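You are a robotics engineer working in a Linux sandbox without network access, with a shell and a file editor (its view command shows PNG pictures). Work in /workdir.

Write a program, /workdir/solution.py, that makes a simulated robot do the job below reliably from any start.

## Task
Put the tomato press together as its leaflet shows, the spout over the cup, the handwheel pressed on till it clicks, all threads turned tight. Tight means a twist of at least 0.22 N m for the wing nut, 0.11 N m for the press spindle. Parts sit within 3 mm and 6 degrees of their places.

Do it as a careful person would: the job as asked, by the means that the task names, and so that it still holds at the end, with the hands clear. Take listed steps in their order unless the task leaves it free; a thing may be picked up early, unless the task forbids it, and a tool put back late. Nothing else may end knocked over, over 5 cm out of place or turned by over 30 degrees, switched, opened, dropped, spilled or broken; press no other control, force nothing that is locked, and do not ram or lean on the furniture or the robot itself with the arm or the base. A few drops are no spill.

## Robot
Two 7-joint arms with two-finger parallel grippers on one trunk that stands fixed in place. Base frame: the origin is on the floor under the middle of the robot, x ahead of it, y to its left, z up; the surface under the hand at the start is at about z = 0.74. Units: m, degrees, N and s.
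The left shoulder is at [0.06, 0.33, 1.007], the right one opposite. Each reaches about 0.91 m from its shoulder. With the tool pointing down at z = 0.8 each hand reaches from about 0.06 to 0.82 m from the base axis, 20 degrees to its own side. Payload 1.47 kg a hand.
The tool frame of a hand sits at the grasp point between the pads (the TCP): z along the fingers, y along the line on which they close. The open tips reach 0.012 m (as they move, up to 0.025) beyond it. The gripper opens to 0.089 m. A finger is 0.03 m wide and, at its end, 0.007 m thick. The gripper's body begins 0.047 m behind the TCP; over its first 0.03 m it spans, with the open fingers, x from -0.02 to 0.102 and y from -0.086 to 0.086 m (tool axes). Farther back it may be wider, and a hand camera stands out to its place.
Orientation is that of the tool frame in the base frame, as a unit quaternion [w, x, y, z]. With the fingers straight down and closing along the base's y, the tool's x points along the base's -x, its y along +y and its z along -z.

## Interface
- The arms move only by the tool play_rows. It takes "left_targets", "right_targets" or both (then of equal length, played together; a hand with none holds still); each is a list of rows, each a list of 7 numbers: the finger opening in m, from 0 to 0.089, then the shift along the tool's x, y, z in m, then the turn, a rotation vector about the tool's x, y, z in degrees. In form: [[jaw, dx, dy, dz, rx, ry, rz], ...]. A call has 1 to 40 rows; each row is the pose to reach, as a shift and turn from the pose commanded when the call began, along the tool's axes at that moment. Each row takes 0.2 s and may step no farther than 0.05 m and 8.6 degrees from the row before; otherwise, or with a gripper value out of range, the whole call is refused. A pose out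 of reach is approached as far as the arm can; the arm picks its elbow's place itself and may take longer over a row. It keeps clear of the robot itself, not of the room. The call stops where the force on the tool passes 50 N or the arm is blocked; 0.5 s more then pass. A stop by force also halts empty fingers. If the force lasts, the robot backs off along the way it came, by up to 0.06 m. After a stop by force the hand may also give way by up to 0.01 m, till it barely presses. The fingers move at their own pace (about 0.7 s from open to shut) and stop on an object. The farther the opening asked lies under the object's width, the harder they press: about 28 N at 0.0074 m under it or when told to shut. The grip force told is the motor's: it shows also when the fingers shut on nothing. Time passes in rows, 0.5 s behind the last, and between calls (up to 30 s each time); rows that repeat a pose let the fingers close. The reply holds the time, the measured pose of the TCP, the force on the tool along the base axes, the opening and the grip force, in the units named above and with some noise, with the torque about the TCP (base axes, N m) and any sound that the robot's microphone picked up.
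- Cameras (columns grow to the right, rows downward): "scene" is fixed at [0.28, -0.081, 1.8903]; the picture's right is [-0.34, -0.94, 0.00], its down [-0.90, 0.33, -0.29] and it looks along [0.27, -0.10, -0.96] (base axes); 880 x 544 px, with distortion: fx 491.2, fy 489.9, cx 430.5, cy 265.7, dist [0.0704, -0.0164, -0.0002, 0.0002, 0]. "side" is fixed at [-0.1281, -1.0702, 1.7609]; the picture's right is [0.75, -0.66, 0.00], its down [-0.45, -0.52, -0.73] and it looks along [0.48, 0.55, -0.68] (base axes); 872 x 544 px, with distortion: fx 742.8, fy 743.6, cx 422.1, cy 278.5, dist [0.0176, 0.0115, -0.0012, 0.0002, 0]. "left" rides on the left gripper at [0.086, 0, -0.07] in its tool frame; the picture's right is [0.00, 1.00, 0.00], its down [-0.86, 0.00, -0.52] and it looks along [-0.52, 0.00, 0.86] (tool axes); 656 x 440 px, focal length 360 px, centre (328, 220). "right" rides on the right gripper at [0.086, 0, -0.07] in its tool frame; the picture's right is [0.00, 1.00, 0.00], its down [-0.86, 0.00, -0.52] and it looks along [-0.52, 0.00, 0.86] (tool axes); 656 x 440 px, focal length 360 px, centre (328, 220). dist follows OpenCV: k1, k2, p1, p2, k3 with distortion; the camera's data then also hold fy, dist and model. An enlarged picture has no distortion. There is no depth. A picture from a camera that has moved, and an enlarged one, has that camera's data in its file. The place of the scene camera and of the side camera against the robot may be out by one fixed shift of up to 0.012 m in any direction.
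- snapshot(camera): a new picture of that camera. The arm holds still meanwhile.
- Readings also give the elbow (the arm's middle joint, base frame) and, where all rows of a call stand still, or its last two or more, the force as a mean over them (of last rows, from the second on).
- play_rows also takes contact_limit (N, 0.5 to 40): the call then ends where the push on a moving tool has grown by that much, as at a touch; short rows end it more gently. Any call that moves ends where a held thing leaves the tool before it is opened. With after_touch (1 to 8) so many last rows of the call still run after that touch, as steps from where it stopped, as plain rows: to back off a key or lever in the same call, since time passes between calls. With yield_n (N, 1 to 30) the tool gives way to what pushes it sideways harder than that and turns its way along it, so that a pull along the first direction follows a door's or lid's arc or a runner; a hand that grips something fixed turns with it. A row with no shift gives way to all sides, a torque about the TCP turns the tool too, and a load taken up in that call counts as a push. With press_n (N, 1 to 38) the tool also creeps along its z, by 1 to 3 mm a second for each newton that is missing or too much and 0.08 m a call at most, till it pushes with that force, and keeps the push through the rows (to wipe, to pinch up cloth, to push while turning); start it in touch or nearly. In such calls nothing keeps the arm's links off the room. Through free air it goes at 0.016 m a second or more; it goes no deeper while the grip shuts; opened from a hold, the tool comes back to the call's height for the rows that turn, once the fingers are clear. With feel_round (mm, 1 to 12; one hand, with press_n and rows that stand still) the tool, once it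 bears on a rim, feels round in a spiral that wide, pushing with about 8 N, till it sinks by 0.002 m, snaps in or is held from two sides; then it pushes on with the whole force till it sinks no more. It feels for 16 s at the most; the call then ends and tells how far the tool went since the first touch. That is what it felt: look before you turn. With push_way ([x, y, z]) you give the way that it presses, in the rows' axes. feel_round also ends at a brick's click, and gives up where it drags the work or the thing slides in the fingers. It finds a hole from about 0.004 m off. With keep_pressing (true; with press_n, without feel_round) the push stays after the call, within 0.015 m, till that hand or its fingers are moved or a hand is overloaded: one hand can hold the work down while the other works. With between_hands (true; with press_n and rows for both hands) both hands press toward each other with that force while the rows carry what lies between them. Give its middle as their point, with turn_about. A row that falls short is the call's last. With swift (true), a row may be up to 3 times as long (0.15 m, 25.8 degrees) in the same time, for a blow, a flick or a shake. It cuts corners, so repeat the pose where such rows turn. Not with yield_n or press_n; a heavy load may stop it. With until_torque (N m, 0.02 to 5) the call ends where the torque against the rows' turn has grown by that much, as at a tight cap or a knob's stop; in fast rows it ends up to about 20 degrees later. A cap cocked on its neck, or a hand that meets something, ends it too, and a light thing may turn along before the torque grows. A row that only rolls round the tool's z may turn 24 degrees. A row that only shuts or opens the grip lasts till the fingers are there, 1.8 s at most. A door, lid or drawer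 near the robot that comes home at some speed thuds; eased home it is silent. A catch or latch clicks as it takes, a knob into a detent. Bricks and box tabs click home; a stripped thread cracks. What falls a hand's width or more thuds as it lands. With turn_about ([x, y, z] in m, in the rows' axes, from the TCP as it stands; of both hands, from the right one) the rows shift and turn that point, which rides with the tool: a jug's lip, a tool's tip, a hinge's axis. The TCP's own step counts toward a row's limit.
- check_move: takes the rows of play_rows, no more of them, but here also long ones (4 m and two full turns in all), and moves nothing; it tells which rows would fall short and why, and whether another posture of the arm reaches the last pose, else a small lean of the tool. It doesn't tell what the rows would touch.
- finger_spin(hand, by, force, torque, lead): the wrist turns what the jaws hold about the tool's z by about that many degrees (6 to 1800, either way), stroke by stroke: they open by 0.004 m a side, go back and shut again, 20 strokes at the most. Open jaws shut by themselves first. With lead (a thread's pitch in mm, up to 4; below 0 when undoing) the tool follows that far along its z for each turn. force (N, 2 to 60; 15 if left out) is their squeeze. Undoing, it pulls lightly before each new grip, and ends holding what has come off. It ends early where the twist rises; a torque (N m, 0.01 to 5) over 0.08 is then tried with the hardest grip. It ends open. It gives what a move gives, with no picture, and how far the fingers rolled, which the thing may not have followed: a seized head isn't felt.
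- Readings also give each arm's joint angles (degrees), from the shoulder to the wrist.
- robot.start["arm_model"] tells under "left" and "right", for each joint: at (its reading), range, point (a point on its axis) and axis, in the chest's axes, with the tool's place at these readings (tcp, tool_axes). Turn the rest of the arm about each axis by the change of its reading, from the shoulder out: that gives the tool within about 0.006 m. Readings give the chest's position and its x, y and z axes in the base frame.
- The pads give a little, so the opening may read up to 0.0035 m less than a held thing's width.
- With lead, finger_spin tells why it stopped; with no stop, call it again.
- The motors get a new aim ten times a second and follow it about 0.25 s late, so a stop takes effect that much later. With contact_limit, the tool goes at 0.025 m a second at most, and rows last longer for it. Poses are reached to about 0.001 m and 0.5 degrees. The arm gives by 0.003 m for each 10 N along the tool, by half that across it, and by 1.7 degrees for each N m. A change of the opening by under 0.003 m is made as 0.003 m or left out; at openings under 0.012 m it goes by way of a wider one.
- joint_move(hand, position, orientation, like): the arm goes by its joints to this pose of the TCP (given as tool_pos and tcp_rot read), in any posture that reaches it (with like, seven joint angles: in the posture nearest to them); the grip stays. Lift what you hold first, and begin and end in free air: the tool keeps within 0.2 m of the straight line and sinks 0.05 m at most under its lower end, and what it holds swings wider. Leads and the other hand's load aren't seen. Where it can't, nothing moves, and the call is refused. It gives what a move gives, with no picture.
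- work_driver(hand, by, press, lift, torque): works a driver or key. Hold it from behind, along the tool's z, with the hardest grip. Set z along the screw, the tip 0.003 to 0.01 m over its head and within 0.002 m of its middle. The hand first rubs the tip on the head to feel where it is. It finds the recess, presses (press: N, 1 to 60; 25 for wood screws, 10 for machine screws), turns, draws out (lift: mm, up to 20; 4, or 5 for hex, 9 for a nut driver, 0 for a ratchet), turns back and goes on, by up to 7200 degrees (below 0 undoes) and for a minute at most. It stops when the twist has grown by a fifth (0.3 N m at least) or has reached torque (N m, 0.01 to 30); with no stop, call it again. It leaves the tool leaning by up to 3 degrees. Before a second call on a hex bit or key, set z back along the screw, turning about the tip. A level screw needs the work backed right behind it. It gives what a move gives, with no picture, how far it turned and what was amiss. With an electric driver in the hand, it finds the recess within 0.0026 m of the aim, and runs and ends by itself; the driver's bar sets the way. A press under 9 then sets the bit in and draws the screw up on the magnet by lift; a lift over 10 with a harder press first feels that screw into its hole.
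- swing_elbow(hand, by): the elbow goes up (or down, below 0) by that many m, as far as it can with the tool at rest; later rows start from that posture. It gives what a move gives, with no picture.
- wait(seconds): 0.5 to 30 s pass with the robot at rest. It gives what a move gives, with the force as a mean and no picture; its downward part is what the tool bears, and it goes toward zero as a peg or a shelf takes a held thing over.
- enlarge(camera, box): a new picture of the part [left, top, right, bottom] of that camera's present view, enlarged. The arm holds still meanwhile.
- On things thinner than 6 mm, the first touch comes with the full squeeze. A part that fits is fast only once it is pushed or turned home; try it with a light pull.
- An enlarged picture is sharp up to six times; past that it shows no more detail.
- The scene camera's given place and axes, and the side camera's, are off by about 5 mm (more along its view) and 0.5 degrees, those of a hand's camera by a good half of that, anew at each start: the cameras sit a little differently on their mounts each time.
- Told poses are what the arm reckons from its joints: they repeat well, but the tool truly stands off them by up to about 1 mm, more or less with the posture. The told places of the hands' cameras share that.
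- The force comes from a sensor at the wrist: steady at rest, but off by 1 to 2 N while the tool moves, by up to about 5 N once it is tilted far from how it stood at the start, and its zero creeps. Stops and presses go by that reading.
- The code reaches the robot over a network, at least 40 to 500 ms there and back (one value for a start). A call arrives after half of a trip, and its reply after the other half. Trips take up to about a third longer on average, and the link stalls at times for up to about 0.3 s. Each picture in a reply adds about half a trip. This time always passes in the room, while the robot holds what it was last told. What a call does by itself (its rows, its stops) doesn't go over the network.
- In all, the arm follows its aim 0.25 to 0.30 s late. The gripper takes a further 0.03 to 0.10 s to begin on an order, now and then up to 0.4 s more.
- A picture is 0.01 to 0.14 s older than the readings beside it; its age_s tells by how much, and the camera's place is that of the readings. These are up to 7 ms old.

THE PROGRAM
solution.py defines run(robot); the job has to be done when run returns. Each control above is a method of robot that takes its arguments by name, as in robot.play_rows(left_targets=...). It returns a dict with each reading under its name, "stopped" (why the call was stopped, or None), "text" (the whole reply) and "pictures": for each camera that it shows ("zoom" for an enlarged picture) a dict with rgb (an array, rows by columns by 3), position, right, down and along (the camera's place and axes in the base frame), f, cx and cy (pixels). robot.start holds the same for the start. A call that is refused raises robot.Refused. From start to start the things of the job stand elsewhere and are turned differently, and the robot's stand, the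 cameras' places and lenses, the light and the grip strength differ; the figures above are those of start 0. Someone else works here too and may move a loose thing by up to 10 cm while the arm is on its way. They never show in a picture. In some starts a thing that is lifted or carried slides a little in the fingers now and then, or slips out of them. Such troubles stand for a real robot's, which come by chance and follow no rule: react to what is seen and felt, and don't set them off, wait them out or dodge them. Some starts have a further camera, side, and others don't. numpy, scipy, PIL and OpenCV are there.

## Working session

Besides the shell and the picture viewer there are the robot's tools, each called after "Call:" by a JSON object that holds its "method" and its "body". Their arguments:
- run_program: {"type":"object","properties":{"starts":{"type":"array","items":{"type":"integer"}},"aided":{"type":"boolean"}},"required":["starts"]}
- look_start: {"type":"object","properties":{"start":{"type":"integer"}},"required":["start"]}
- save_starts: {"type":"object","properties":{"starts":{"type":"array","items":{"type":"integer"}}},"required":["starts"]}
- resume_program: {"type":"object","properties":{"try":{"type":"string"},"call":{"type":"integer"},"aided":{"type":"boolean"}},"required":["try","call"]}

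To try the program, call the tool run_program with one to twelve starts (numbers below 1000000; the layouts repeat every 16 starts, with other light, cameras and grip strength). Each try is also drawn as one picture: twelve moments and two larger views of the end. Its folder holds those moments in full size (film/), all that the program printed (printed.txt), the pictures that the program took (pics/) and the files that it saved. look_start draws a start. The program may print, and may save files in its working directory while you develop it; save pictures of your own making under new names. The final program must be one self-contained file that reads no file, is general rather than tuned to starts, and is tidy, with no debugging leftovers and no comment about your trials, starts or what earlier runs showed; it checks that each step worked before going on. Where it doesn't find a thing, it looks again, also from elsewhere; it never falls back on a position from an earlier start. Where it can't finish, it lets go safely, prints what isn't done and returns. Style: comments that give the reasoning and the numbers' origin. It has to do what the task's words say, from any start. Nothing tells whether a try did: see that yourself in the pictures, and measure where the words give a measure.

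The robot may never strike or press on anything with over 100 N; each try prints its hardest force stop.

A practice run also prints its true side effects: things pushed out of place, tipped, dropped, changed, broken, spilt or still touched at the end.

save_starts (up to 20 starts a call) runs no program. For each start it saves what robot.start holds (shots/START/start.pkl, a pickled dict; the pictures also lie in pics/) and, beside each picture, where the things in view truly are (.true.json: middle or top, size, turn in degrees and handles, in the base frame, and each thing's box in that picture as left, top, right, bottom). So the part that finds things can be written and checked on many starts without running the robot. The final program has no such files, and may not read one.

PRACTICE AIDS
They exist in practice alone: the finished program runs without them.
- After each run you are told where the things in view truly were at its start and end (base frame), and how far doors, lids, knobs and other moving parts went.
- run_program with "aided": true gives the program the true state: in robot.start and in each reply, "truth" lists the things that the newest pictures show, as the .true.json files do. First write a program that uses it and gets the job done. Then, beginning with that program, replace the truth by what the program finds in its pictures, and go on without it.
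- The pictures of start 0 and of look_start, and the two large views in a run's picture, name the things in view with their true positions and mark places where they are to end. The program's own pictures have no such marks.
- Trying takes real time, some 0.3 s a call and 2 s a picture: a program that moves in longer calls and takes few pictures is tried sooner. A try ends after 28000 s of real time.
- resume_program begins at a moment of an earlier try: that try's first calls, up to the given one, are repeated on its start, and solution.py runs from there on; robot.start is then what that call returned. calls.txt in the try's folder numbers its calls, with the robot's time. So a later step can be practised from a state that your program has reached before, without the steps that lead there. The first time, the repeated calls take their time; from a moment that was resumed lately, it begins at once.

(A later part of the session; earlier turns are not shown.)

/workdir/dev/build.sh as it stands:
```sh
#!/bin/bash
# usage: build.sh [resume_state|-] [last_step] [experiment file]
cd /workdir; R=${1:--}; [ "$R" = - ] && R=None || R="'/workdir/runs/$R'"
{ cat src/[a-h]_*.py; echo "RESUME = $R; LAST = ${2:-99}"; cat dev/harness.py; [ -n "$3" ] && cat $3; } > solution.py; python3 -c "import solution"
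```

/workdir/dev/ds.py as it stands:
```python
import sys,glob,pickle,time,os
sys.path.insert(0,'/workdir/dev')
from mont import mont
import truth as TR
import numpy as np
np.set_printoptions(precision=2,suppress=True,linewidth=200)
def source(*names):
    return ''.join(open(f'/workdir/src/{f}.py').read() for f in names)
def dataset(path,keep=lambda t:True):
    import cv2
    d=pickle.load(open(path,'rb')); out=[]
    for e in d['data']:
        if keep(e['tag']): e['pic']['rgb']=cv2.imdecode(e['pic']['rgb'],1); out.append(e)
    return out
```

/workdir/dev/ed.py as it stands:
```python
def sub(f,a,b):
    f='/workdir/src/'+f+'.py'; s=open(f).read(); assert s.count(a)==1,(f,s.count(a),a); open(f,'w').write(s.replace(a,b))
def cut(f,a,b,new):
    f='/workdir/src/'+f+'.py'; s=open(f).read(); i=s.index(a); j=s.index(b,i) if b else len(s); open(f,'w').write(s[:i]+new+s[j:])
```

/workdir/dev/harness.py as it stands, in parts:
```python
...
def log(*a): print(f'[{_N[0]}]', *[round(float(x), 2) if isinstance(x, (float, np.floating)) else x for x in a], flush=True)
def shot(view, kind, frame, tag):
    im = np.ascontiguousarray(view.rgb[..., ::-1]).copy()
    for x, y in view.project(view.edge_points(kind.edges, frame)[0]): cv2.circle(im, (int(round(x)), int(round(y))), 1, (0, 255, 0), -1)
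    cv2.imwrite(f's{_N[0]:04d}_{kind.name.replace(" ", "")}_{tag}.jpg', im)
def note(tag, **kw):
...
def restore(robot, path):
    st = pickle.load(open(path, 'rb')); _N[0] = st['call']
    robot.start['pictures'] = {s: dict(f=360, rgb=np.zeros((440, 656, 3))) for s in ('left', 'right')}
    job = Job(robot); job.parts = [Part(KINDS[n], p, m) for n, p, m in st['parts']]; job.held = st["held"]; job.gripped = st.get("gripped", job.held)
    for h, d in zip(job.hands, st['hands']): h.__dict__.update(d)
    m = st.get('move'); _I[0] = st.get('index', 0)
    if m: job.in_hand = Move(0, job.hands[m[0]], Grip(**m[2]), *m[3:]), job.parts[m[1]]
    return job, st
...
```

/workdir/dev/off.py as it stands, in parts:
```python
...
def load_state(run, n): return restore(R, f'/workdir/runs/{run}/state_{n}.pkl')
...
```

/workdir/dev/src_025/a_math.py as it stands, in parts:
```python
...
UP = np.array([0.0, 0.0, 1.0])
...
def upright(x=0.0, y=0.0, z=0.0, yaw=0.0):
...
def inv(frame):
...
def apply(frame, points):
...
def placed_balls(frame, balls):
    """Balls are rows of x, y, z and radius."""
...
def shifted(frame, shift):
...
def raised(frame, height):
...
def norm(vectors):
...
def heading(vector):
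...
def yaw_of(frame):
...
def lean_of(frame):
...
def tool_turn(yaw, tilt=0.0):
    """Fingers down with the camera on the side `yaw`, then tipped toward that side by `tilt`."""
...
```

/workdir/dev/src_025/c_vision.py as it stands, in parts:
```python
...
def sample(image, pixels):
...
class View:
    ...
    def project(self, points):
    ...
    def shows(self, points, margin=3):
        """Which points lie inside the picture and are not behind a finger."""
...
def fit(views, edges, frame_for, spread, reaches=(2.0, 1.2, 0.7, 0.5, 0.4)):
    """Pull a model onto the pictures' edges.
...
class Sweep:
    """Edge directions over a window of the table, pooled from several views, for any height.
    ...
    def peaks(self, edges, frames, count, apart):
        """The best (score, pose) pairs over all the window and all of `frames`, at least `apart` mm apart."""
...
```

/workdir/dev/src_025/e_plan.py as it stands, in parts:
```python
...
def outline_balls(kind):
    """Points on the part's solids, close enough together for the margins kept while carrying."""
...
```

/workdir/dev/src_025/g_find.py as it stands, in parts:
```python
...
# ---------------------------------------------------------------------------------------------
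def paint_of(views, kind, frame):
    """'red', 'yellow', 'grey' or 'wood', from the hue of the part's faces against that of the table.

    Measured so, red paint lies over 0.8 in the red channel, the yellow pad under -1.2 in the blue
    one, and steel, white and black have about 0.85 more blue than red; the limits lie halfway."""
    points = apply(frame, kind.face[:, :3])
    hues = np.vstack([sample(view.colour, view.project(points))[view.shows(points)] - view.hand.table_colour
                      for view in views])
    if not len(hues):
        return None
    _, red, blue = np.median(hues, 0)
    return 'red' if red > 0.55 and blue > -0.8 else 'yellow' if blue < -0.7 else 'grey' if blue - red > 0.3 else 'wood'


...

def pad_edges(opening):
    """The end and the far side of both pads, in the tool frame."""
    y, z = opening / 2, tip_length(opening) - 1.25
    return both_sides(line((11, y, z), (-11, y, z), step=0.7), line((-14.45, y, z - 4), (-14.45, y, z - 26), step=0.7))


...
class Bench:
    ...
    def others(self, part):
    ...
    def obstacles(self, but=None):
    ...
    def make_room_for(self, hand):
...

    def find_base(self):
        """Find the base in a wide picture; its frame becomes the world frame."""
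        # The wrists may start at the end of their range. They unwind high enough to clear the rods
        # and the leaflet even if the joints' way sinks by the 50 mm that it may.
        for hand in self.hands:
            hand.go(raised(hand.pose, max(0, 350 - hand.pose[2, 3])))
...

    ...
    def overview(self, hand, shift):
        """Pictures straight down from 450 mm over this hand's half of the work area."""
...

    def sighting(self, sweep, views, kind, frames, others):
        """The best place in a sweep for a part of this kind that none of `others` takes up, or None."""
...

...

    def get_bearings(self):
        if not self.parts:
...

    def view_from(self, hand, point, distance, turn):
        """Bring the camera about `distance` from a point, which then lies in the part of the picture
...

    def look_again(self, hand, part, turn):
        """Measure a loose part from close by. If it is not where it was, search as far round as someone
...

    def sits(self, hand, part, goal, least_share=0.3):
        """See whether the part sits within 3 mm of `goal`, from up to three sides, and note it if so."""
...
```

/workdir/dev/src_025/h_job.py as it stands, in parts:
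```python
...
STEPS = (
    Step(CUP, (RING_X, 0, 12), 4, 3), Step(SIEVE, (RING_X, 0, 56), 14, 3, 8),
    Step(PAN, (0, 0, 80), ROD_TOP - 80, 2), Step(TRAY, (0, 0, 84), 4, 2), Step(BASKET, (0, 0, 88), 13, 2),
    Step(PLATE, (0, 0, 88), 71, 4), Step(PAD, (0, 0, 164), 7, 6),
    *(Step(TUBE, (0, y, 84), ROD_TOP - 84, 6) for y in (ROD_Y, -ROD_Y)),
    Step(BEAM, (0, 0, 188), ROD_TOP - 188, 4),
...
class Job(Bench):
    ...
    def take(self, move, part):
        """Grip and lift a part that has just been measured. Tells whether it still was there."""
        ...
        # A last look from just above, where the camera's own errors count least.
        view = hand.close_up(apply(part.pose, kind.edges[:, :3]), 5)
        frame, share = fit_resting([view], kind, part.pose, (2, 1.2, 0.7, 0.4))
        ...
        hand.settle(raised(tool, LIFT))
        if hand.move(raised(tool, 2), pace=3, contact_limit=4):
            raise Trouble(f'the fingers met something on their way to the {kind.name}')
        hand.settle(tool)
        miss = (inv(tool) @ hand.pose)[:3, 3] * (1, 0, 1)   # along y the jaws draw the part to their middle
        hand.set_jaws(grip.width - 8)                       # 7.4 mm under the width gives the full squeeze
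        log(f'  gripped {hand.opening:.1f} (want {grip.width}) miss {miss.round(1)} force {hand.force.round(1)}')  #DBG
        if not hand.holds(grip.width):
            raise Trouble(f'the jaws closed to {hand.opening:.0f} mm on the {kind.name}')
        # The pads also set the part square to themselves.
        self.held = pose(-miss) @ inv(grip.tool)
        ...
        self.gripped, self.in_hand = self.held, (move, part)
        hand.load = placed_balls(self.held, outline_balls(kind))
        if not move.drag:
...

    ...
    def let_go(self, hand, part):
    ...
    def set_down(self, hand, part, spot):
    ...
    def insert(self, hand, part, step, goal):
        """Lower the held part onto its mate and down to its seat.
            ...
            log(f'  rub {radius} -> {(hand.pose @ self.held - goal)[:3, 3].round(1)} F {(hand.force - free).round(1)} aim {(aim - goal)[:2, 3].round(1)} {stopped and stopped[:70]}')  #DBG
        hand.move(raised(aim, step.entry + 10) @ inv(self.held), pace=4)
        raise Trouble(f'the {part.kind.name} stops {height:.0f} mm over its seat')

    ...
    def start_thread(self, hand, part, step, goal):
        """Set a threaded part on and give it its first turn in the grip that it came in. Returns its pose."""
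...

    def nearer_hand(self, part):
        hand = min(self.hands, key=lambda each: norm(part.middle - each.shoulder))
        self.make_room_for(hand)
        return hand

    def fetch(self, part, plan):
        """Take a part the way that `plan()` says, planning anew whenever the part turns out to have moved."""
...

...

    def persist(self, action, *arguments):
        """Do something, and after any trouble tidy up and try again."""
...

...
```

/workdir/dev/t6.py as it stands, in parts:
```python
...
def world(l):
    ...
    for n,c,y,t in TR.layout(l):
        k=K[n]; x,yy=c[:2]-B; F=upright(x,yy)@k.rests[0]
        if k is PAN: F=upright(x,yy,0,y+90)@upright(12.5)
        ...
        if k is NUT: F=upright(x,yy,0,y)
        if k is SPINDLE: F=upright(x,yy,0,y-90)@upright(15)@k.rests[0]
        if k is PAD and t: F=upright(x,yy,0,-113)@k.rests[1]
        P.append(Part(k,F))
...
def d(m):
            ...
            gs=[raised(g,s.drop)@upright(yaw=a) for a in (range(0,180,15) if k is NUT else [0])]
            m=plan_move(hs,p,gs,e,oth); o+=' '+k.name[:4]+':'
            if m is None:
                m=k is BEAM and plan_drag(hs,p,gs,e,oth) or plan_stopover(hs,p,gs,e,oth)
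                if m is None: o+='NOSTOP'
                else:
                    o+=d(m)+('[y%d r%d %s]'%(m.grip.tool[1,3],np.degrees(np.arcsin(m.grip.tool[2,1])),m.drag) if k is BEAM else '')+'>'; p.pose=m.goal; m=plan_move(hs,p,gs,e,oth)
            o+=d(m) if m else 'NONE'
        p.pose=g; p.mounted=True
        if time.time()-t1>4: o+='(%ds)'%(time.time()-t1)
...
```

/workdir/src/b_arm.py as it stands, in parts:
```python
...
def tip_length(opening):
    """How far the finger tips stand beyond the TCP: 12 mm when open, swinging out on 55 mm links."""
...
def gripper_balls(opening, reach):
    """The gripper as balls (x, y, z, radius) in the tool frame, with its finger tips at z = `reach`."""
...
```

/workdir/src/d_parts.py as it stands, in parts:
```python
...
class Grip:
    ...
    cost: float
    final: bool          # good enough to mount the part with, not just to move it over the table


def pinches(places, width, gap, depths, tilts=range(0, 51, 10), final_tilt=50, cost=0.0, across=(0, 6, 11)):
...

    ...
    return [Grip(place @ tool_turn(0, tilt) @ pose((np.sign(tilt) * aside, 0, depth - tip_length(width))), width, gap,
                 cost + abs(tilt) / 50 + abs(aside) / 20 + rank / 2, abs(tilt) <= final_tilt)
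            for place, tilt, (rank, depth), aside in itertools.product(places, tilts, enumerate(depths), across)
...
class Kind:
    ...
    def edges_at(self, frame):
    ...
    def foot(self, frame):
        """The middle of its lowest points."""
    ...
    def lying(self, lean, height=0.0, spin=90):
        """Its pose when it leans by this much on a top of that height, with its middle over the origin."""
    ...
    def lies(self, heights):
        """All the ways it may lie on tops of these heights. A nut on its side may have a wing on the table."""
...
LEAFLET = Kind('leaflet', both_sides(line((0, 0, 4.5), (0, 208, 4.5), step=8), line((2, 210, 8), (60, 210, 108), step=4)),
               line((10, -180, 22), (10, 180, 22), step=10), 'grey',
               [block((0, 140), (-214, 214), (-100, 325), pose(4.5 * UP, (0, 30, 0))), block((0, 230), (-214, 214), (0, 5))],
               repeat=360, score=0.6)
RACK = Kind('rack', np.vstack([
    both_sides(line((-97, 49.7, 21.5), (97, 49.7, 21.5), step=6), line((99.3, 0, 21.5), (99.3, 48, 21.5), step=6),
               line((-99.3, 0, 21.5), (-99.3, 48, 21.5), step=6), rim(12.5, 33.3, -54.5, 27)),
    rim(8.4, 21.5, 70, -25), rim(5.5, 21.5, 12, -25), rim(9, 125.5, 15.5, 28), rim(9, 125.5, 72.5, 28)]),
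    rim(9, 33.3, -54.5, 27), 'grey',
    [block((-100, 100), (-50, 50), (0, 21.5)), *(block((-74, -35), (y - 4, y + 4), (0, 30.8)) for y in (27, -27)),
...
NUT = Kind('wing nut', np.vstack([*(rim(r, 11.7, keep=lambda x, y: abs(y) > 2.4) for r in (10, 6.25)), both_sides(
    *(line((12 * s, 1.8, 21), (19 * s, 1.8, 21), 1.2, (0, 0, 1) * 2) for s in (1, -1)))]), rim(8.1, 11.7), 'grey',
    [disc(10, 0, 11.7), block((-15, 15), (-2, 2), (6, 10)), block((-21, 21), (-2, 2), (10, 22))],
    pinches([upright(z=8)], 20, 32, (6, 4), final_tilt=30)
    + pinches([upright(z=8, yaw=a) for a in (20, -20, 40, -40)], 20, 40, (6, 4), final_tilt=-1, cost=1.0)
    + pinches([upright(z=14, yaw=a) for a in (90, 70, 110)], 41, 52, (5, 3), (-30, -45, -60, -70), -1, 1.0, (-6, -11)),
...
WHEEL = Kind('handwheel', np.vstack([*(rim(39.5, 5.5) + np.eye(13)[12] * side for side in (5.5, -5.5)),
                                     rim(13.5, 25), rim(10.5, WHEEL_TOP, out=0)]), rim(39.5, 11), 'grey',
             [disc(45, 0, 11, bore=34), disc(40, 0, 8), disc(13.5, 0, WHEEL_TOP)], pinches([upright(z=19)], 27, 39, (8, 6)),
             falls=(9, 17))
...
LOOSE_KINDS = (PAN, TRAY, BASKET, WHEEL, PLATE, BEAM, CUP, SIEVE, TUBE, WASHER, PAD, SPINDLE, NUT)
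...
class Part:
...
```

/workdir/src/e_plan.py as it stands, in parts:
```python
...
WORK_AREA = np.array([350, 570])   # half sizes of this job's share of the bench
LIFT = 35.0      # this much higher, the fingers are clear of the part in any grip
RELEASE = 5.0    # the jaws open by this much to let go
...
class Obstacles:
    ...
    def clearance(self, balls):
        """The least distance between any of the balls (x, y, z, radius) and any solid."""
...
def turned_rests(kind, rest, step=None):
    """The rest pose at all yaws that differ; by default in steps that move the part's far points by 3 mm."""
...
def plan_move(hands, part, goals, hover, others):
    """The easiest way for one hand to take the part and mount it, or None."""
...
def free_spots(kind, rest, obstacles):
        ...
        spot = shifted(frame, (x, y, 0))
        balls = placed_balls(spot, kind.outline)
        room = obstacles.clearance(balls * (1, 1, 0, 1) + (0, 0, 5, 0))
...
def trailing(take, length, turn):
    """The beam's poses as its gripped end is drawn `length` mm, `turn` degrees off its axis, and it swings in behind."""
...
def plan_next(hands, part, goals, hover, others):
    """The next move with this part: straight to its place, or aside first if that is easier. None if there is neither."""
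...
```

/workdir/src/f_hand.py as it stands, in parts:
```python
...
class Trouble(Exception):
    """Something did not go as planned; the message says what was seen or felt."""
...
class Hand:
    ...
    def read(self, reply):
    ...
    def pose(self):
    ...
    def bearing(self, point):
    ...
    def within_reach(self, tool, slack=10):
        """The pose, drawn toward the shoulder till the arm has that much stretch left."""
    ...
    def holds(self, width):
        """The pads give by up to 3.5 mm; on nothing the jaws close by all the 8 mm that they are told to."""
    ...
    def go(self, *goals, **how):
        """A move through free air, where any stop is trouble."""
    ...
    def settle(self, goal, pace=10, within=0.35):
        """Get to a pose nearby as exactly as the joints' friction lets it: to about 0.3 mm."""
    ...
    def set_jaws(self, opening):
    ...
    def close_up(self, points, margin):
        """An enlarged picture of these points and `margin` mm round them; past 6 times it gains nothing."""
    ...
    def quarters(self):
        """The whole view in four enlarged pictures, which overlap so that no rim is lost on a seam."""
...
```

```bash
cd /workdir; cat > dev/p.py <<'EOF'
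from ed import *
cut('g_find', 'def paint_of', 'def pad_edges', '''TOPS = (0.0, 11.0, 21.5)   # what a part may come to lie on: the table, the base plate and the rack


def paint_of(views, kind, frame):
    """'red', 'yellow', 'grey' or 'wood', from the hue of the part's faces against that of the table.

    Measured so, red paint lies over 0.8 in the red channel, the yellow pad under -1.2 in the blue
    one, and steel, white and black have about 0.85 more blue than red; the limits lie halfway."""
    inward = 0.3 * (lean_of(frame) > 45)   # seen from the side, a rim is the part's very outline
    points = apply(frame, kind.face[:, :3] * (1 - inward) + kind.middle * inward)
    hues = np.vstack([sample(view.colour, view.project(points[shown])) - view.hand.table_colour
                      for view in views if (shown := view.shows(points)).any()] or [np.zeros(3)])
    _, red, blue = np.median(hues, 0)
    return 'red' if red > 0.55 and blue > -0.8 else 'yellow' if blue < -0.7 else 'grey' if blue - red > 0.3 else 'wood'


def fit_resting(views, kind, frame, reaches):
    """Measure a part that keeps its height and its lean: (pose, share)."""
    middle = apply(frame, kind.middle)
    about_middle = shifted(frame, -middle)
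    turns = kind.repeat or lean_of(frame) > 0
    return fit(views, kind.edges_at(frame),
               lambda x: upright(*(middle + (x[0], x[1], 0)), x[2] if turns else 0) @ about_middle, (5, 5, 8), reaches)


def fit_freely(views, kind, frame):
    """Measure a part that may lie any way, in pictures from several sides: (pose, share)."""
    middle = apply(frame, kind.middle)
    about_middle = shifted(frame, -middle)
    frame, share = fit(views, kind.all_edges, lambda x: pose(middle + x[:3], x[3:]) @ about_middle, (5, 5, 5, 10, 10, 10),
                       (4, 3, 2, 1.2, 0.7, 0.5, 0.4))
    middle, lean = apply(frame, kind.middle), lean_of(frame)
    if not kind.repeat:   # a round part's y is made level, so that grips can close along it
        frame = upright(*middle, heading(frame[:3, 2])) @ pose(turn=(0, lean, 0)) @ pose(-kind.middle)
    # Within the pictures' error of 2 mm it is taken to rest flat, which is known more exactly.
    for rest in (kind.lying(each, top) for each in (kind.rests[0], 180) for top in (kind.shelf, 0)):
        if np.hypot(np.radians(lean - lean_of(rest)) * kind.radius, middle[2] - apply(rest, kind.middle)[2]) < 2:
            yaw = heading(frame[:3, 1]) - 90
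            return fit_resting(views, kind, upright(*middle[:2], 0, yaw) @ rest, (1, 0.6, 0.4))[0], share
    return frame, share


''')
sub('g_find', """    def find_base(self):""", """    def nearer_hand(self, part):
        hand = min(self.hands, key=lambda each: norm(part.middle - each.shoulder))
        self.make_room_for(hand)
        return hand

    def find_base(self):""")
cut('h_job', '    def nearer_hand', '    def fetch', '')
cut('g_find', '    def sighting(', '    def get_bearings', '''    def sightings(self, sweep, views, part, lies, least_score):
        """Poses that a sweep suggests for a part lying in one of these ways, the likeliest first.
        It must have its own colour, and stand on something that is not taken up by another thing."""
        kind, found = part.kind, []
        taken = self.obstacles(part)
        for lie in lies:
            found += sweep.peaks(kind.edges_at(lie)[::2], turned_rests(kind, lie), 6, max(12, kind.radius / 3))
        for score, frame in sorted(found, key=lambda entry: -entry[0]):
            if score > least_score and taken.clearance(np.append(kind.foot(frame) + 2 * UP, 0)[None]) > 0 \\
                    and (len(lies) == 1 or taken.clearance(placed_balls(frame, kind.outline)) < 4) \\
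                    and paint_of(views, kind, frame) == kind.paint:
                log(f'    {kind.name} score {score:.2f} at {apply(frame, kind.middle).round()} lean {lean_of(frame):.0f}')  #DBG
                yield frame

    def survey(self, views, doubted):
        """Find what is not known yet and lies the way it is laid out."""
        fine, coarse = (Sweep(views, (0, 0), WORK_AREA + 20, cell) for cell in (1.25, 2.5))
        for kind in (LEAFLET, RACK, *LOOSE_KINDS):
            while self.lacks(kind) and kind is not doubted:
                part = Part(kind, kind.usual, mounted=kind in (LEAFLET, RACK))
                frame = next(self.sightings(coarse if kind.radius > 80 else fine, views, part, [kind.usual], kind.score), None)
                if frame is None:
                    break
                part.pose = fit_resting(views, kind, frame, (2.5, 1.5, 1))[0]
                self.parts.append(part)
        log('survey', [(p.kind.name, p.middle[:2].round().tolist(), round(yaw_of(p.pose))) for p in self.parts])  #DBG

    def lacks(self, kind):
        return sum(part.kind is kind for part in self.parts) < kind.count

    def take_stock(self, views=None, doubted=None):
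        """Find all loose things afresh. If some are not seen, look again from other places.
        Those of the doubted kind may have fallen, and count as found only after a close look."""
        for shift in ((0, 0), (-70, -60), (70, 60)):
            views = views or [view for hand in self.hands for view in self.overview(hand, shift)]
            if shift == (0, 0):
                self.parts = [part for part in self.parts if part.mounted]
            self.survey(views, doubted)
            for kind in LOOSE_KINDS:
                while self.lacks(kind) and self.search(part := Part(kind, kind.usual), views, WORK_AREA + 20):
                    self.parts.append(part)
            if not any(self.lacks(kind) for kind in (LEAFLET, RACK, *LOOSE_KINDS)):
                return
            views = None

''')
cut('g_find', '    def look_again(', '    def sits(', '''    def inspect(self, part):
        """Measure a loose part from three sides, however it lies. Tells whether it is about where it was."""
        kind, hand, aim = part.kind, self.nearer_hand(part), part.middle
        views = []
        for roll, tilt in ((20, 15), (0, 40), (-20, 15)):
            turn = upright(yaw=hand.bearing(aim)) @ pose(turn=(roll, 0, 0)) @ tool_turn(0, tilt)
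            self.view_from(hand, aim, max(175, 2.2 * (kind.radius + 20)), turn)
            views.append(hand.close_up([aim], kind.radius + 20))
        note('inspect', kind=kind.name, pose=part.pose, others=[(p.kind.name, p.pose) for p in self.others(part)])  #DBG
        frame, share = fit_freely(views, kind, part.pose)
        if share < SURE_SHARE:
            sweep = Sweep(views, aim, kind.radius + 25, 2.0 if kind.radius > 50 else 1.0)
            starts = self.sightings(sweep, views, part, kind.lies({*TOPS, kind.shelf, round(kind.foot(part.pose)[2])}), 0.15)
            fits = [fit_freely(views, kind, start) for start in itertools.islice(starts, 10)]
            frame, share = max((frame, share), *fits, (frame, 0), key=lambda found: found[1])
        log(f'  seen {kind.name} share {share:.2f} moved by {(apply(frame, kind.middle) - aim).round(1)} lean {lean_of(frame):.1f} foot {kind.foot(frame).round(1)}')  #DBG
        shot(views[1], kind, frame, 'look')  #DBG
        if share < LEAST_SHARE:
            return False
        part.pose = frame
        return norm(part.middle - aim) < 20 or self.inspect(part)   # if farther, the pictures have cut it off

    def search(self, part, views, half):
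        """Look closely at the likeliest places for a part that these wide pictures show round its last one."""
        kind, last, tried = part.kind, part.pose, []
        sweep = Sweep(views, part.middle, half, 2.5 if kind.radius > 50 else 1.25)
        for part.pose in self.sightings(sweep, views, part, kind.lies({*TOPS, kind.shelf}), 0.2):
            if len(tried) < 4 and all(norm((part.middle - place)[:2]) > 20 for place in tried):
                tried.append(part.middle)
                if self.inspect(part):
                    return True
        part.pose = last
        return False

    def locate(self, part):
        """Measure a part where it was, or else search as far round as someone may have moved it, 100 mm."""
        if self.inspect(part):
            return True
        hand, half = self.nearer_hand(part), part.kind.radius + 135
        self.view_from(hand, part.middle, 2.2 * half, tool_turn(hand.bearing(part.middle), 20))
        return self.search(part, hand.quarters(), half)

''')
sub('g_find', "def paint_of(", "SURE_SHARE, LEAST_SHARE = 0.7, 0.4\n\n\ndef paint_of(")
sub('g_find', "the base plate and the rack\n\n\nSURE", "the base plate and the rack\nSURE")
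s=open('/workdir/src/h_job.py').read().replace('outline_balls(kind)','kind.outline'); open('/workdir/src/h_job.py','w').write(s)
sub('h_job', "view = hand.close_up(apply(part.pose, kind.edges[:, :3]), 5)", "view = hand.close_up(apply(part.pose, kind.edges_at(part.pose)[:, :3]), 5)")
cut('h_job', '    def fetch(', '    def persist', '''    def put_aside(self, move, part):
        if move.drag:
            # The gripped end rides 3 mm up, so that the fingers stay off the table.
            path = [raised(frame, 3) @ move.grip.tool for frame in trailing(move, *move.drag)]
            move.hand.go(raised(move.hand.pose, 3), *path, pace=8)
            self.let_go(move.hand, part)
            part.pose = move.goal
        else:
            self.set_down(move.hand, part, move.goal)

    def choose(self, kind, goal):
        """The part of this kind to go on with, freshly measured. It may have slipped right into its place."""
        for afresh in (False, True):
            if afresh:
                self.take_stock(doubted=kind)
            loose = [part for part in self.parts if part.kind is kind and not part.mounted]
            for part in sorted(loose, key=lambda part: norm((part.pose - goal)[:2, 3] * (0.3, 1))):
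                if norm((part.pose - goal)[:2, 3]) < 30:
                    part.pose = goal
                    if self.sits(self.nearer_hand(part), part, goal, 0.5):
                        return part
                if self.locate(part):
                    return part
        raise Trouble(f'the {kind.name} is nowhere to be seen')

    def mount(self, step):
        """Fetch a part and put it in its place; a thread is only started. Returns the part."""
        kind, goal = step.kind, upright(*step.place)
        goals = [raised(goal, step.drop) @ upright(yaw=yaw) for yaw in (range(0, 180, 15) if kind is NUT else (0,))]
        for hand in self.hands:
            hand.heard = ''
        for _ in range(6):
            part = self.choose(kind, goal)
            if part.mounted:
                return part
            move = plan_next(self.hands, part, goals, step.entry - step.drop + 10, self.others(part))
            if move is None:
                raise Trouble(f'neither hand finds a way to take the {kind.name}')
            log(f' plan {kind.name} {move.hand.side} cost {move.cost:.1f} tilt {180 - lean_of(move.start @ move.grip.tool):.0f}/{180 - lean_of(move.goal @ move.grip.tool):.0f} at {move.grip.tool[:3, 3].round()} goal {move.goal[:3, 3].round()} lean {lean_of(move.goal):.0f}')  #DBG
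            self.make_room_for(move.hand)
            if not self.take(move, part):
                continue
            if move.aside:
                self.put_aside(move, part)
                continue
            goal = raised(move.goal, -step.drop)
            if step.thread:
                goal = self.start_thread(move.hand, part, step, goal)
            else:
                self.insert(move.hand, part, step, goal)
            self.let_go(move.hand, part)
            if not self.sits(move.hand, part, goal):
                raise Trouble(f'the {kind.name} is not seen in its place')
            return part
        raise Trouble(f'the {kind.name} does not come to lie so that it can be mounted')

    def recover(self):
        """After trouble: free the hands. A part that has slipped out is first looked for straight below."""
        for hand in self.hands:
            hand.rest(2)
            if not len(hand.load):
                hand.set_jaws(hand.opening + RELEASE)
                hand.move(hand.within_reach(raised(hand.pose, LIFT), 2), pace=8)
        if self.in_hand:
            move, part = self.in_hand
            if move.hand.holds(move.grip.width) and not move.drag:
                self.set_down(move.hand, part, move.start)
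            else:
                self.let_go(move.hand, part)
                part.pose = shifted(move.start, (part.middle - apply(move.start, part.kind.middle)) * (1, 1, 0))

''')
sub('h_job', """        if hand.move(raised(tool, 2), pace=3, contact_limit=4):
""", """        if hand.move(raised(tool, 2), pace=3, contact_limit=4):
            hand.mishaps.append(tool)
""")
sub('h_job', """        if not hand.holds(grip.width):
            raise Trouble(f'the jaws closed to {hand.opening:.0f} mm on the {kind.name}')""", """        if not hand.holds(grip.width):
            hand.mishaps.append(tool)
            raise Trouble(f'the jaws closed to {hand.opening:.0f} mm on the {kind.name}')""")
sub('h_job', """        hand.move(raised(aim, step.entry + 10) @ inv(self.held), pace=4)
""", """        hand.mishaps.append(goal @ inv(self.gripped))
        hand.move(raised(aim, step.entry + 10) @ inv(self.held), pace=4)
""")
sub('h_job', """        hand.settle(tool)
        miss""", """        if grip.skims:   # feel for the top that the part lies on
            hand.move(raised(tool, -4), pace=0.6, contact_limit=2)
            log(f'  skim at {(hand.pose - tool)[:3, 3].round(1)} F {hand.force}')  #DBG
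            part.pose = raised(part.pose, (hand.pose - tool)[2, 3] + 1.25)
            tool = part.pose @ grip.tool
        else:
            hand.settle(tool)
        miss""")
sub('d_parts', """not just to move it over the table
""", """not just to move it over the table
    skims: bool          # the finger tips have to touch the top that it lies on
""")
sub('d_parts', "abs(tilt) <= final_tilt)", "abs(tilt) <= final_tilt, not depth)")
EOF
cd dev; python3 p.py; cd ..; sed -i 's/kind.edges, frame)\[0\])/kind.edges_at(frame), frame)[0])/; s/Grip(\*\*m\[2\])/Grip(**{"skims": False, **m[2]})/' dev/harness.py
python3 - <<'EOF'
s=open('/workdir/dev/t6.py').read()
s=s.replace("F=upright(x,yy)@k.rests[0]","F=upright(x,yy)@k.usual").replace("upright(x,yy,0,y-90)@upright(15)@k.rests[0]","upright(x,yy,0,y-90)@k.usual").replace("k.rests[1]","k.lying(38)")
i=s.index("            m=plan_move(hs,p,gs,e,oth); o+="); j=s.index("        p.pose=g; p.mounted")
s=s[:i]+"""            o+=' '+k.name[:4]+':'
            for _ in range(3):
                m=plan_next(hs,p,gs,e,oth); o+=d(m) if m else 'NONE'
                if not m or not m.aside: break
                o+=('[y%d %s]'%(m.grip.tool[1,3],m.drag) if m.drag else '')+'>'; p.pose=m.goal
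"""+s[j:]
open('/workdir/dev/t6.py','w').write(s)
EOF
dev/build.sh; (python3 dev/t6.py all 0 1 2 3 4 5 6 7 > /tmp/a.txt 2>&1 &  python3 dev/t6.py all 8 9 10 11 12 13 14 15 > /tmp/b.txt 2>&1; wait); cat /tmp/a.txt /tmp/b.txt
```

```text
0: cup:r0.0/t0 siev:r0.5/t0 pan:r0.2/t0 tray:r1.6/t0 bask:r0.0/t0 plat:r0.0/t0 pad:r0.4/t0 tube:r0.1/t0 tube:r0.1/t0 cros:r1.7/t9[y97 (120, 0)]>r0.6/t0(6s) wash:r1.7/t0 wash:r1.7/t0 wing:r2.4/t30 wing:r4.5/t39>r0.0/t0 spin:r3.4/t40 hand:r1.8/t0
1: cup:l0.0/t0 siev:l0.5/t0 pan:l0.2/t0 tray:l1.6/t0 bask:l0.0/t0 plat:r0.3/t9 pad:r0.7/t9 tube:r1.8/t30 tube:r0.4/t9 cros:l4.6/t20[y-90 (170, 0)]>l1.2/t9 wash:r3.5/t20 wash:r1.7/t0 wing:l0.2/t0 wing:r5.0/t50>r0.1/t0 spin:r3.7/t39 hand:r3.0/t20
2: cup:r0.0/t0 siev:r0.5/t0 pan:r0.2/t0 tray:r1.6/t0 bask:r0.0/t0 plat:r0.0/t0 pad:r0.4/t0 tube:r0.1/t0 tube:r0.1/t0 cros:r2.8/t30 wash:r1.7/t0 wash:r1.7/t0 wing:r0.0/t0 wing:r0.9/t0 spin:r3.5/t30 hand:r5.6/t39
3: cup:l0.0/t0 siev:r0.5/t0 pan:l0.4/t0 tray:l1.7/t0 bask:r0.0/t0 plat:r0.3/t9 pad:r0.5/t0 tube:r1.0/t20 tube:r0.2/t0 cros:r4.2/t22[y-90 (170, -30)]>r0.5/t0 wash:r2.8/t9 wash:r1.7/t0 wing:r1.0/t9 wing:r0.2/t0 spin:r3.6/t40 hand:r3.7/t30
4: cup:r0.0/t0 siev:r0.5/t0 pan:r0.2/t0 tray:l2.3/t0>r1.6/t0 bask:r0.0/t0 plat:r0.0/t0 pad:r0.4/t0 tube:r0.1/t0 tube:r0.1/t0 cros:r1.6/t0[y95 (170, 45)]>r0.5/t0 wash:r1.7/t0 wash:r1.7/t0 wing:r0.2/t0 wing:r0.5/t0 spin:r3.4/t40 hand:NONE
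5: cup:l0.0/t0 siev:l0.5/t0 pan:l0.2/t0 tray:l1.6/t0 bask:l0.0/t0 plat:r0.3/t9 pad:r0.7/t9 tube:r1.8/t30 tube:r0.4/t9 cros:l4.3/t14[y-98 (170, 45)]>l1.0/t9 wash:r3.5/t20 wash:r1.7/t0 wing:r1.6/t20 wing:r1.5/t20 spin:r7.4/t14>r3.6/t30 hand:r4.8/t39
6: cup:r0.0/t0 siev:l0.5/t0 pan:l0.5/t0 tray:l1.6/t0 bask:l0.0/t0 plat:r0.3/t9 pad:r0.7/t9 tube:r1.8/t30 tube:r0.4/t9 cros:l2.7/t4[y-95 (120, 30)]>l1.0/t9 wash:r3.5/t20 wash:r1.7/t0 wing:l0.0/t0 wing:r0.2/t0 spin:r5.5/t0>r3.6/t30 hand:r5.0/t39
7: cup:l0.0/t0 siev:l0.5/t0 pan:l0.2/t0 tray:l1.6/t0 bask:l0.0/t0 plat:r0.3/t9 pad:r0.7/t9 tube:r1.8/t30 tube:r0.4/t9 cros:l5.4/t22[y-90 (240, 45)]>l1.0/t9 wash:r3.5/t20 wash:r1.7/t0 wing:r1.7/t20 wing:r0.1/t0 spin:r3.3/t40 hand:r3.7/t30
8: cup:r0.0/t0 siev:r0.5/t0 pan:r0.2/t0 tray:r1.6/t0 bask:r0.0/t0 plat:r0.0/t0 pad:r0.4/t0 tube:r0.1/t0 tube:r0.1/t0 cros:r1.1/t0[y95 (120, -15)]>r0.4/t0(4s) wash:r1.7/t0 wash:r1.7/t0 wing:r0.1/t0 wing:r0.2/t0 spin:r6.6/t14>r3.6/t30 hand:r5.0/t39
9: cup:r0.0/t0 siev:l0.5/t0 pan:l0.4/t0 tray:r1.6/t0 bask:r0.0/t0 plat:r0.0/t0 pad:r0.4/t0 tube:r1.0/t20 tube:r0.2/t0 cros:r3.2/t9[y-87 (170, 0)]>r0.3/t0 wash:r2.8/t9 wash:r1.7/t0 wing:r0.9/t10 wing:r0.0/t0 spin:r3.3/t40 hand:r3.7/t30
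10: cup:r0.0/t0 siev:r0.5/t0 pan:l0.2/t0 tray:l1.6/t0 bask:r0.0/t0 plat:r2.0/t30 pad:r0.4/t0 tube:r1.0/t20 tube:r0.4/t9 cros:l5.2/t30[y-94 (170, 15)]>l1.7/t20 wash:r3.5/t20 wash:r1.7/t0 wing:r1.3/t9 wing:r0.0/t0 spin:r3.5/t30 hand:r5.3/t39
11: cup:r0.0/t0 siev:l0.5/t0 pan:l0.2/t0 tray:l1.6/t0 bask:r0.0/t0 plat:r1.1/t20 pad:r0.4/t0 tube:r1.0/t20 tube:r0.4/t9 cros:r4.5/t30[y-94 (170, -15)]>r1.1/t10 wash:r3.5/t20 wash:r1.7/t0 wing:r1.3/t9 wing:r0.2/t0 spin:r3.6/t39 hand:r5.3/t39
12: cup:l0.0/t0 siev:l0.5/t0 pan:l0.2/t0 tray:l1.6/t0 bask:l0.0/t0 plat:l0.9/t20 pad:r2.4/t7 tube:l1.1/t20 tube:r1.0/t20 cros:l5.1/t40[y-98 (240, 15)]>l0.3/t0 wash:l2.9/t9 wash:l2.8/t9 wing:r0.3/t0>l0.0/t0 wing:r0.9/t9 spin:r3.4/t40 hand:r3.8/t30
13: cup:l0.0/t0 siev:l0.5/t0 pan:l0.2/t0 tray:l1.6/t0 bask:l0.0/t0 plat:r4.0/t39 pad:r1.0/t9 tube:r1.8/t30 tube:r0.4/t9 cros:l5.6/t22[y-90 (240, 45)]>l1.0/t9 wash:r3.5/t20 wash:r1.7/t0 wing:r1.6/t19 wing:r0.1/t0 spin:l3.6/t40 hand:l2.2/t9
14: cup:r0.0/t0 siev:r0.5/t0 pan:l1.1/t0 tray:l1.6/t0 bask:l0.0/t0 plat:r1.7/t30 pad:l0.4/t0 tube:l1.0/t20 tube:r1.0/t20 cros:l1.4/t4[y-95 (170, 45)]>l0.2/t0 wash:l2.5/t0 wash:r2.8/t9 wing:r0.3/t0>l0.0/t0 wing:r0.8/t9 spin:r4.6/t30 hand:r3.7/t30
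15: cup:r0.0/t0 siev:r0.5/t0 pan:l0.4/t0 tray:l1.7/t0 bask:r0.0/t0 plat:r0.0/t0 pad:r0.4/t0 tube:r1.0/t20 tube:r0.2/t0 cros:r1.5/t4[y-95 (170, -30)]>r0.2/t0 wash:r2.8/t9 wash:r1.7/t0 wing:r0.8/t9 wing:r4.1/t40>r0.0/t0 spin:r3.5/t40 hand:r4.8/t39
```

```bash
cd /workdir; cat > dev/p.py <<'EOF'
from ed import *
cut('h_job', "            for part in sorted(loose, key", "        raise Trouble(f'the {kind.name} is nowhere", '''            if loose:
                part = min(loose, key=lambda part: norm((part.pose - goal)[:2, 3] * (0.3, 1)))
                if norm((part.pose - goal)[:2, 3]) < 30:
                    part.pose = goal
                if part.pose is goal and self.sits(self.nearer_hand(part), part, goal, 0.5) or self.locate(part):
                    return part
''')
EOF
cd dev; python3 p.py; cat > q.py <<'EOF'
from off import *
import glob
for run in sorted(glob.glob('/workdir/runs/025_*'))+sorted(glob.glob('/workdir/runs/022_start3[35]')):
    run=os.path.basename(run)
    if not os.path.exists(f'/workdir/runs/{run}/state_15.pkl'): continue
    job,st=load_state(run,15); p=[p for p in job.parts if p.kind is WHEEL][0]; s=STEPS[15]
    L=[q for q in job.parts if q.kind is LEAFLET][0]
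    m=plan_next(job.hands,p,[upright(*s.place)],22,job.others(p))
    print(run,p.middle.round(),L.pose[:2,3].round(),round(yaw_of(L.pose)),m and (round(m.cost,1),m.aside,round(180-lean_of(m.start@m.grip.tool))), m and round(Obstacles(job.others(p)).clearance(placed_balls(m.start@m.grip.tool,gripper_balls(39,tip_length(27)))),1))
EOF
python3 q.py; grep -A20 'start 4\b\|^4' ../tab.txt | grep -i hand | head -3
```

```text
025_start64 [ 139. -228.   17.] [164.  86.] 1 (np.float64(0.3), False, 0) 59.1
025_start68 [ 279. -132.   17.] [169. 167.] -1 (np.float64(4.0), False, 40) 30.3
025_start69 [ 210. -148.   17.] [180. 155.] 1 (np.float64(3.3), False, 40) 46.2
025_start70 [ 231. -236.   17.] [182.  92.] 0 (np.float64(3.5), False, 40) 52.2
025_start72 [ 280. -226.   17.] [177. 103.] 0 (np.float64(3.6), False, 40) 43.4
025_start73 [ 182. -384.   17.] [172. 103.] -2 (np.float64(2.2), False, 30) 80.7
025_start74 [ 242. -206.   17.] [165. 107.] -5 (np.float64(3.8), False, 40) 31.6
025_start77 [-204. -210.   17.] [172.  99.] 0 (np.float64(0.7), False, 10) 88.1
022_start33 [ 145. -214.   17.] [164. 115.] 4 (np.float64(1.4), False, 20) 77.5
022_start35 [ 190. -351.   17.] [169.  75.] 0 (np.float64(2.2), False, 30) 85.6
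   handwheel [0.899, -0.367, 0.754] [0.09, 0.09, 0.028] 125.0 0 [0.74, 0.768]
   handwheel [0.88, -0.133, 0.754] [0.09, 0.09, 0.028] -86.0 0 [0.74, 0.768]
```

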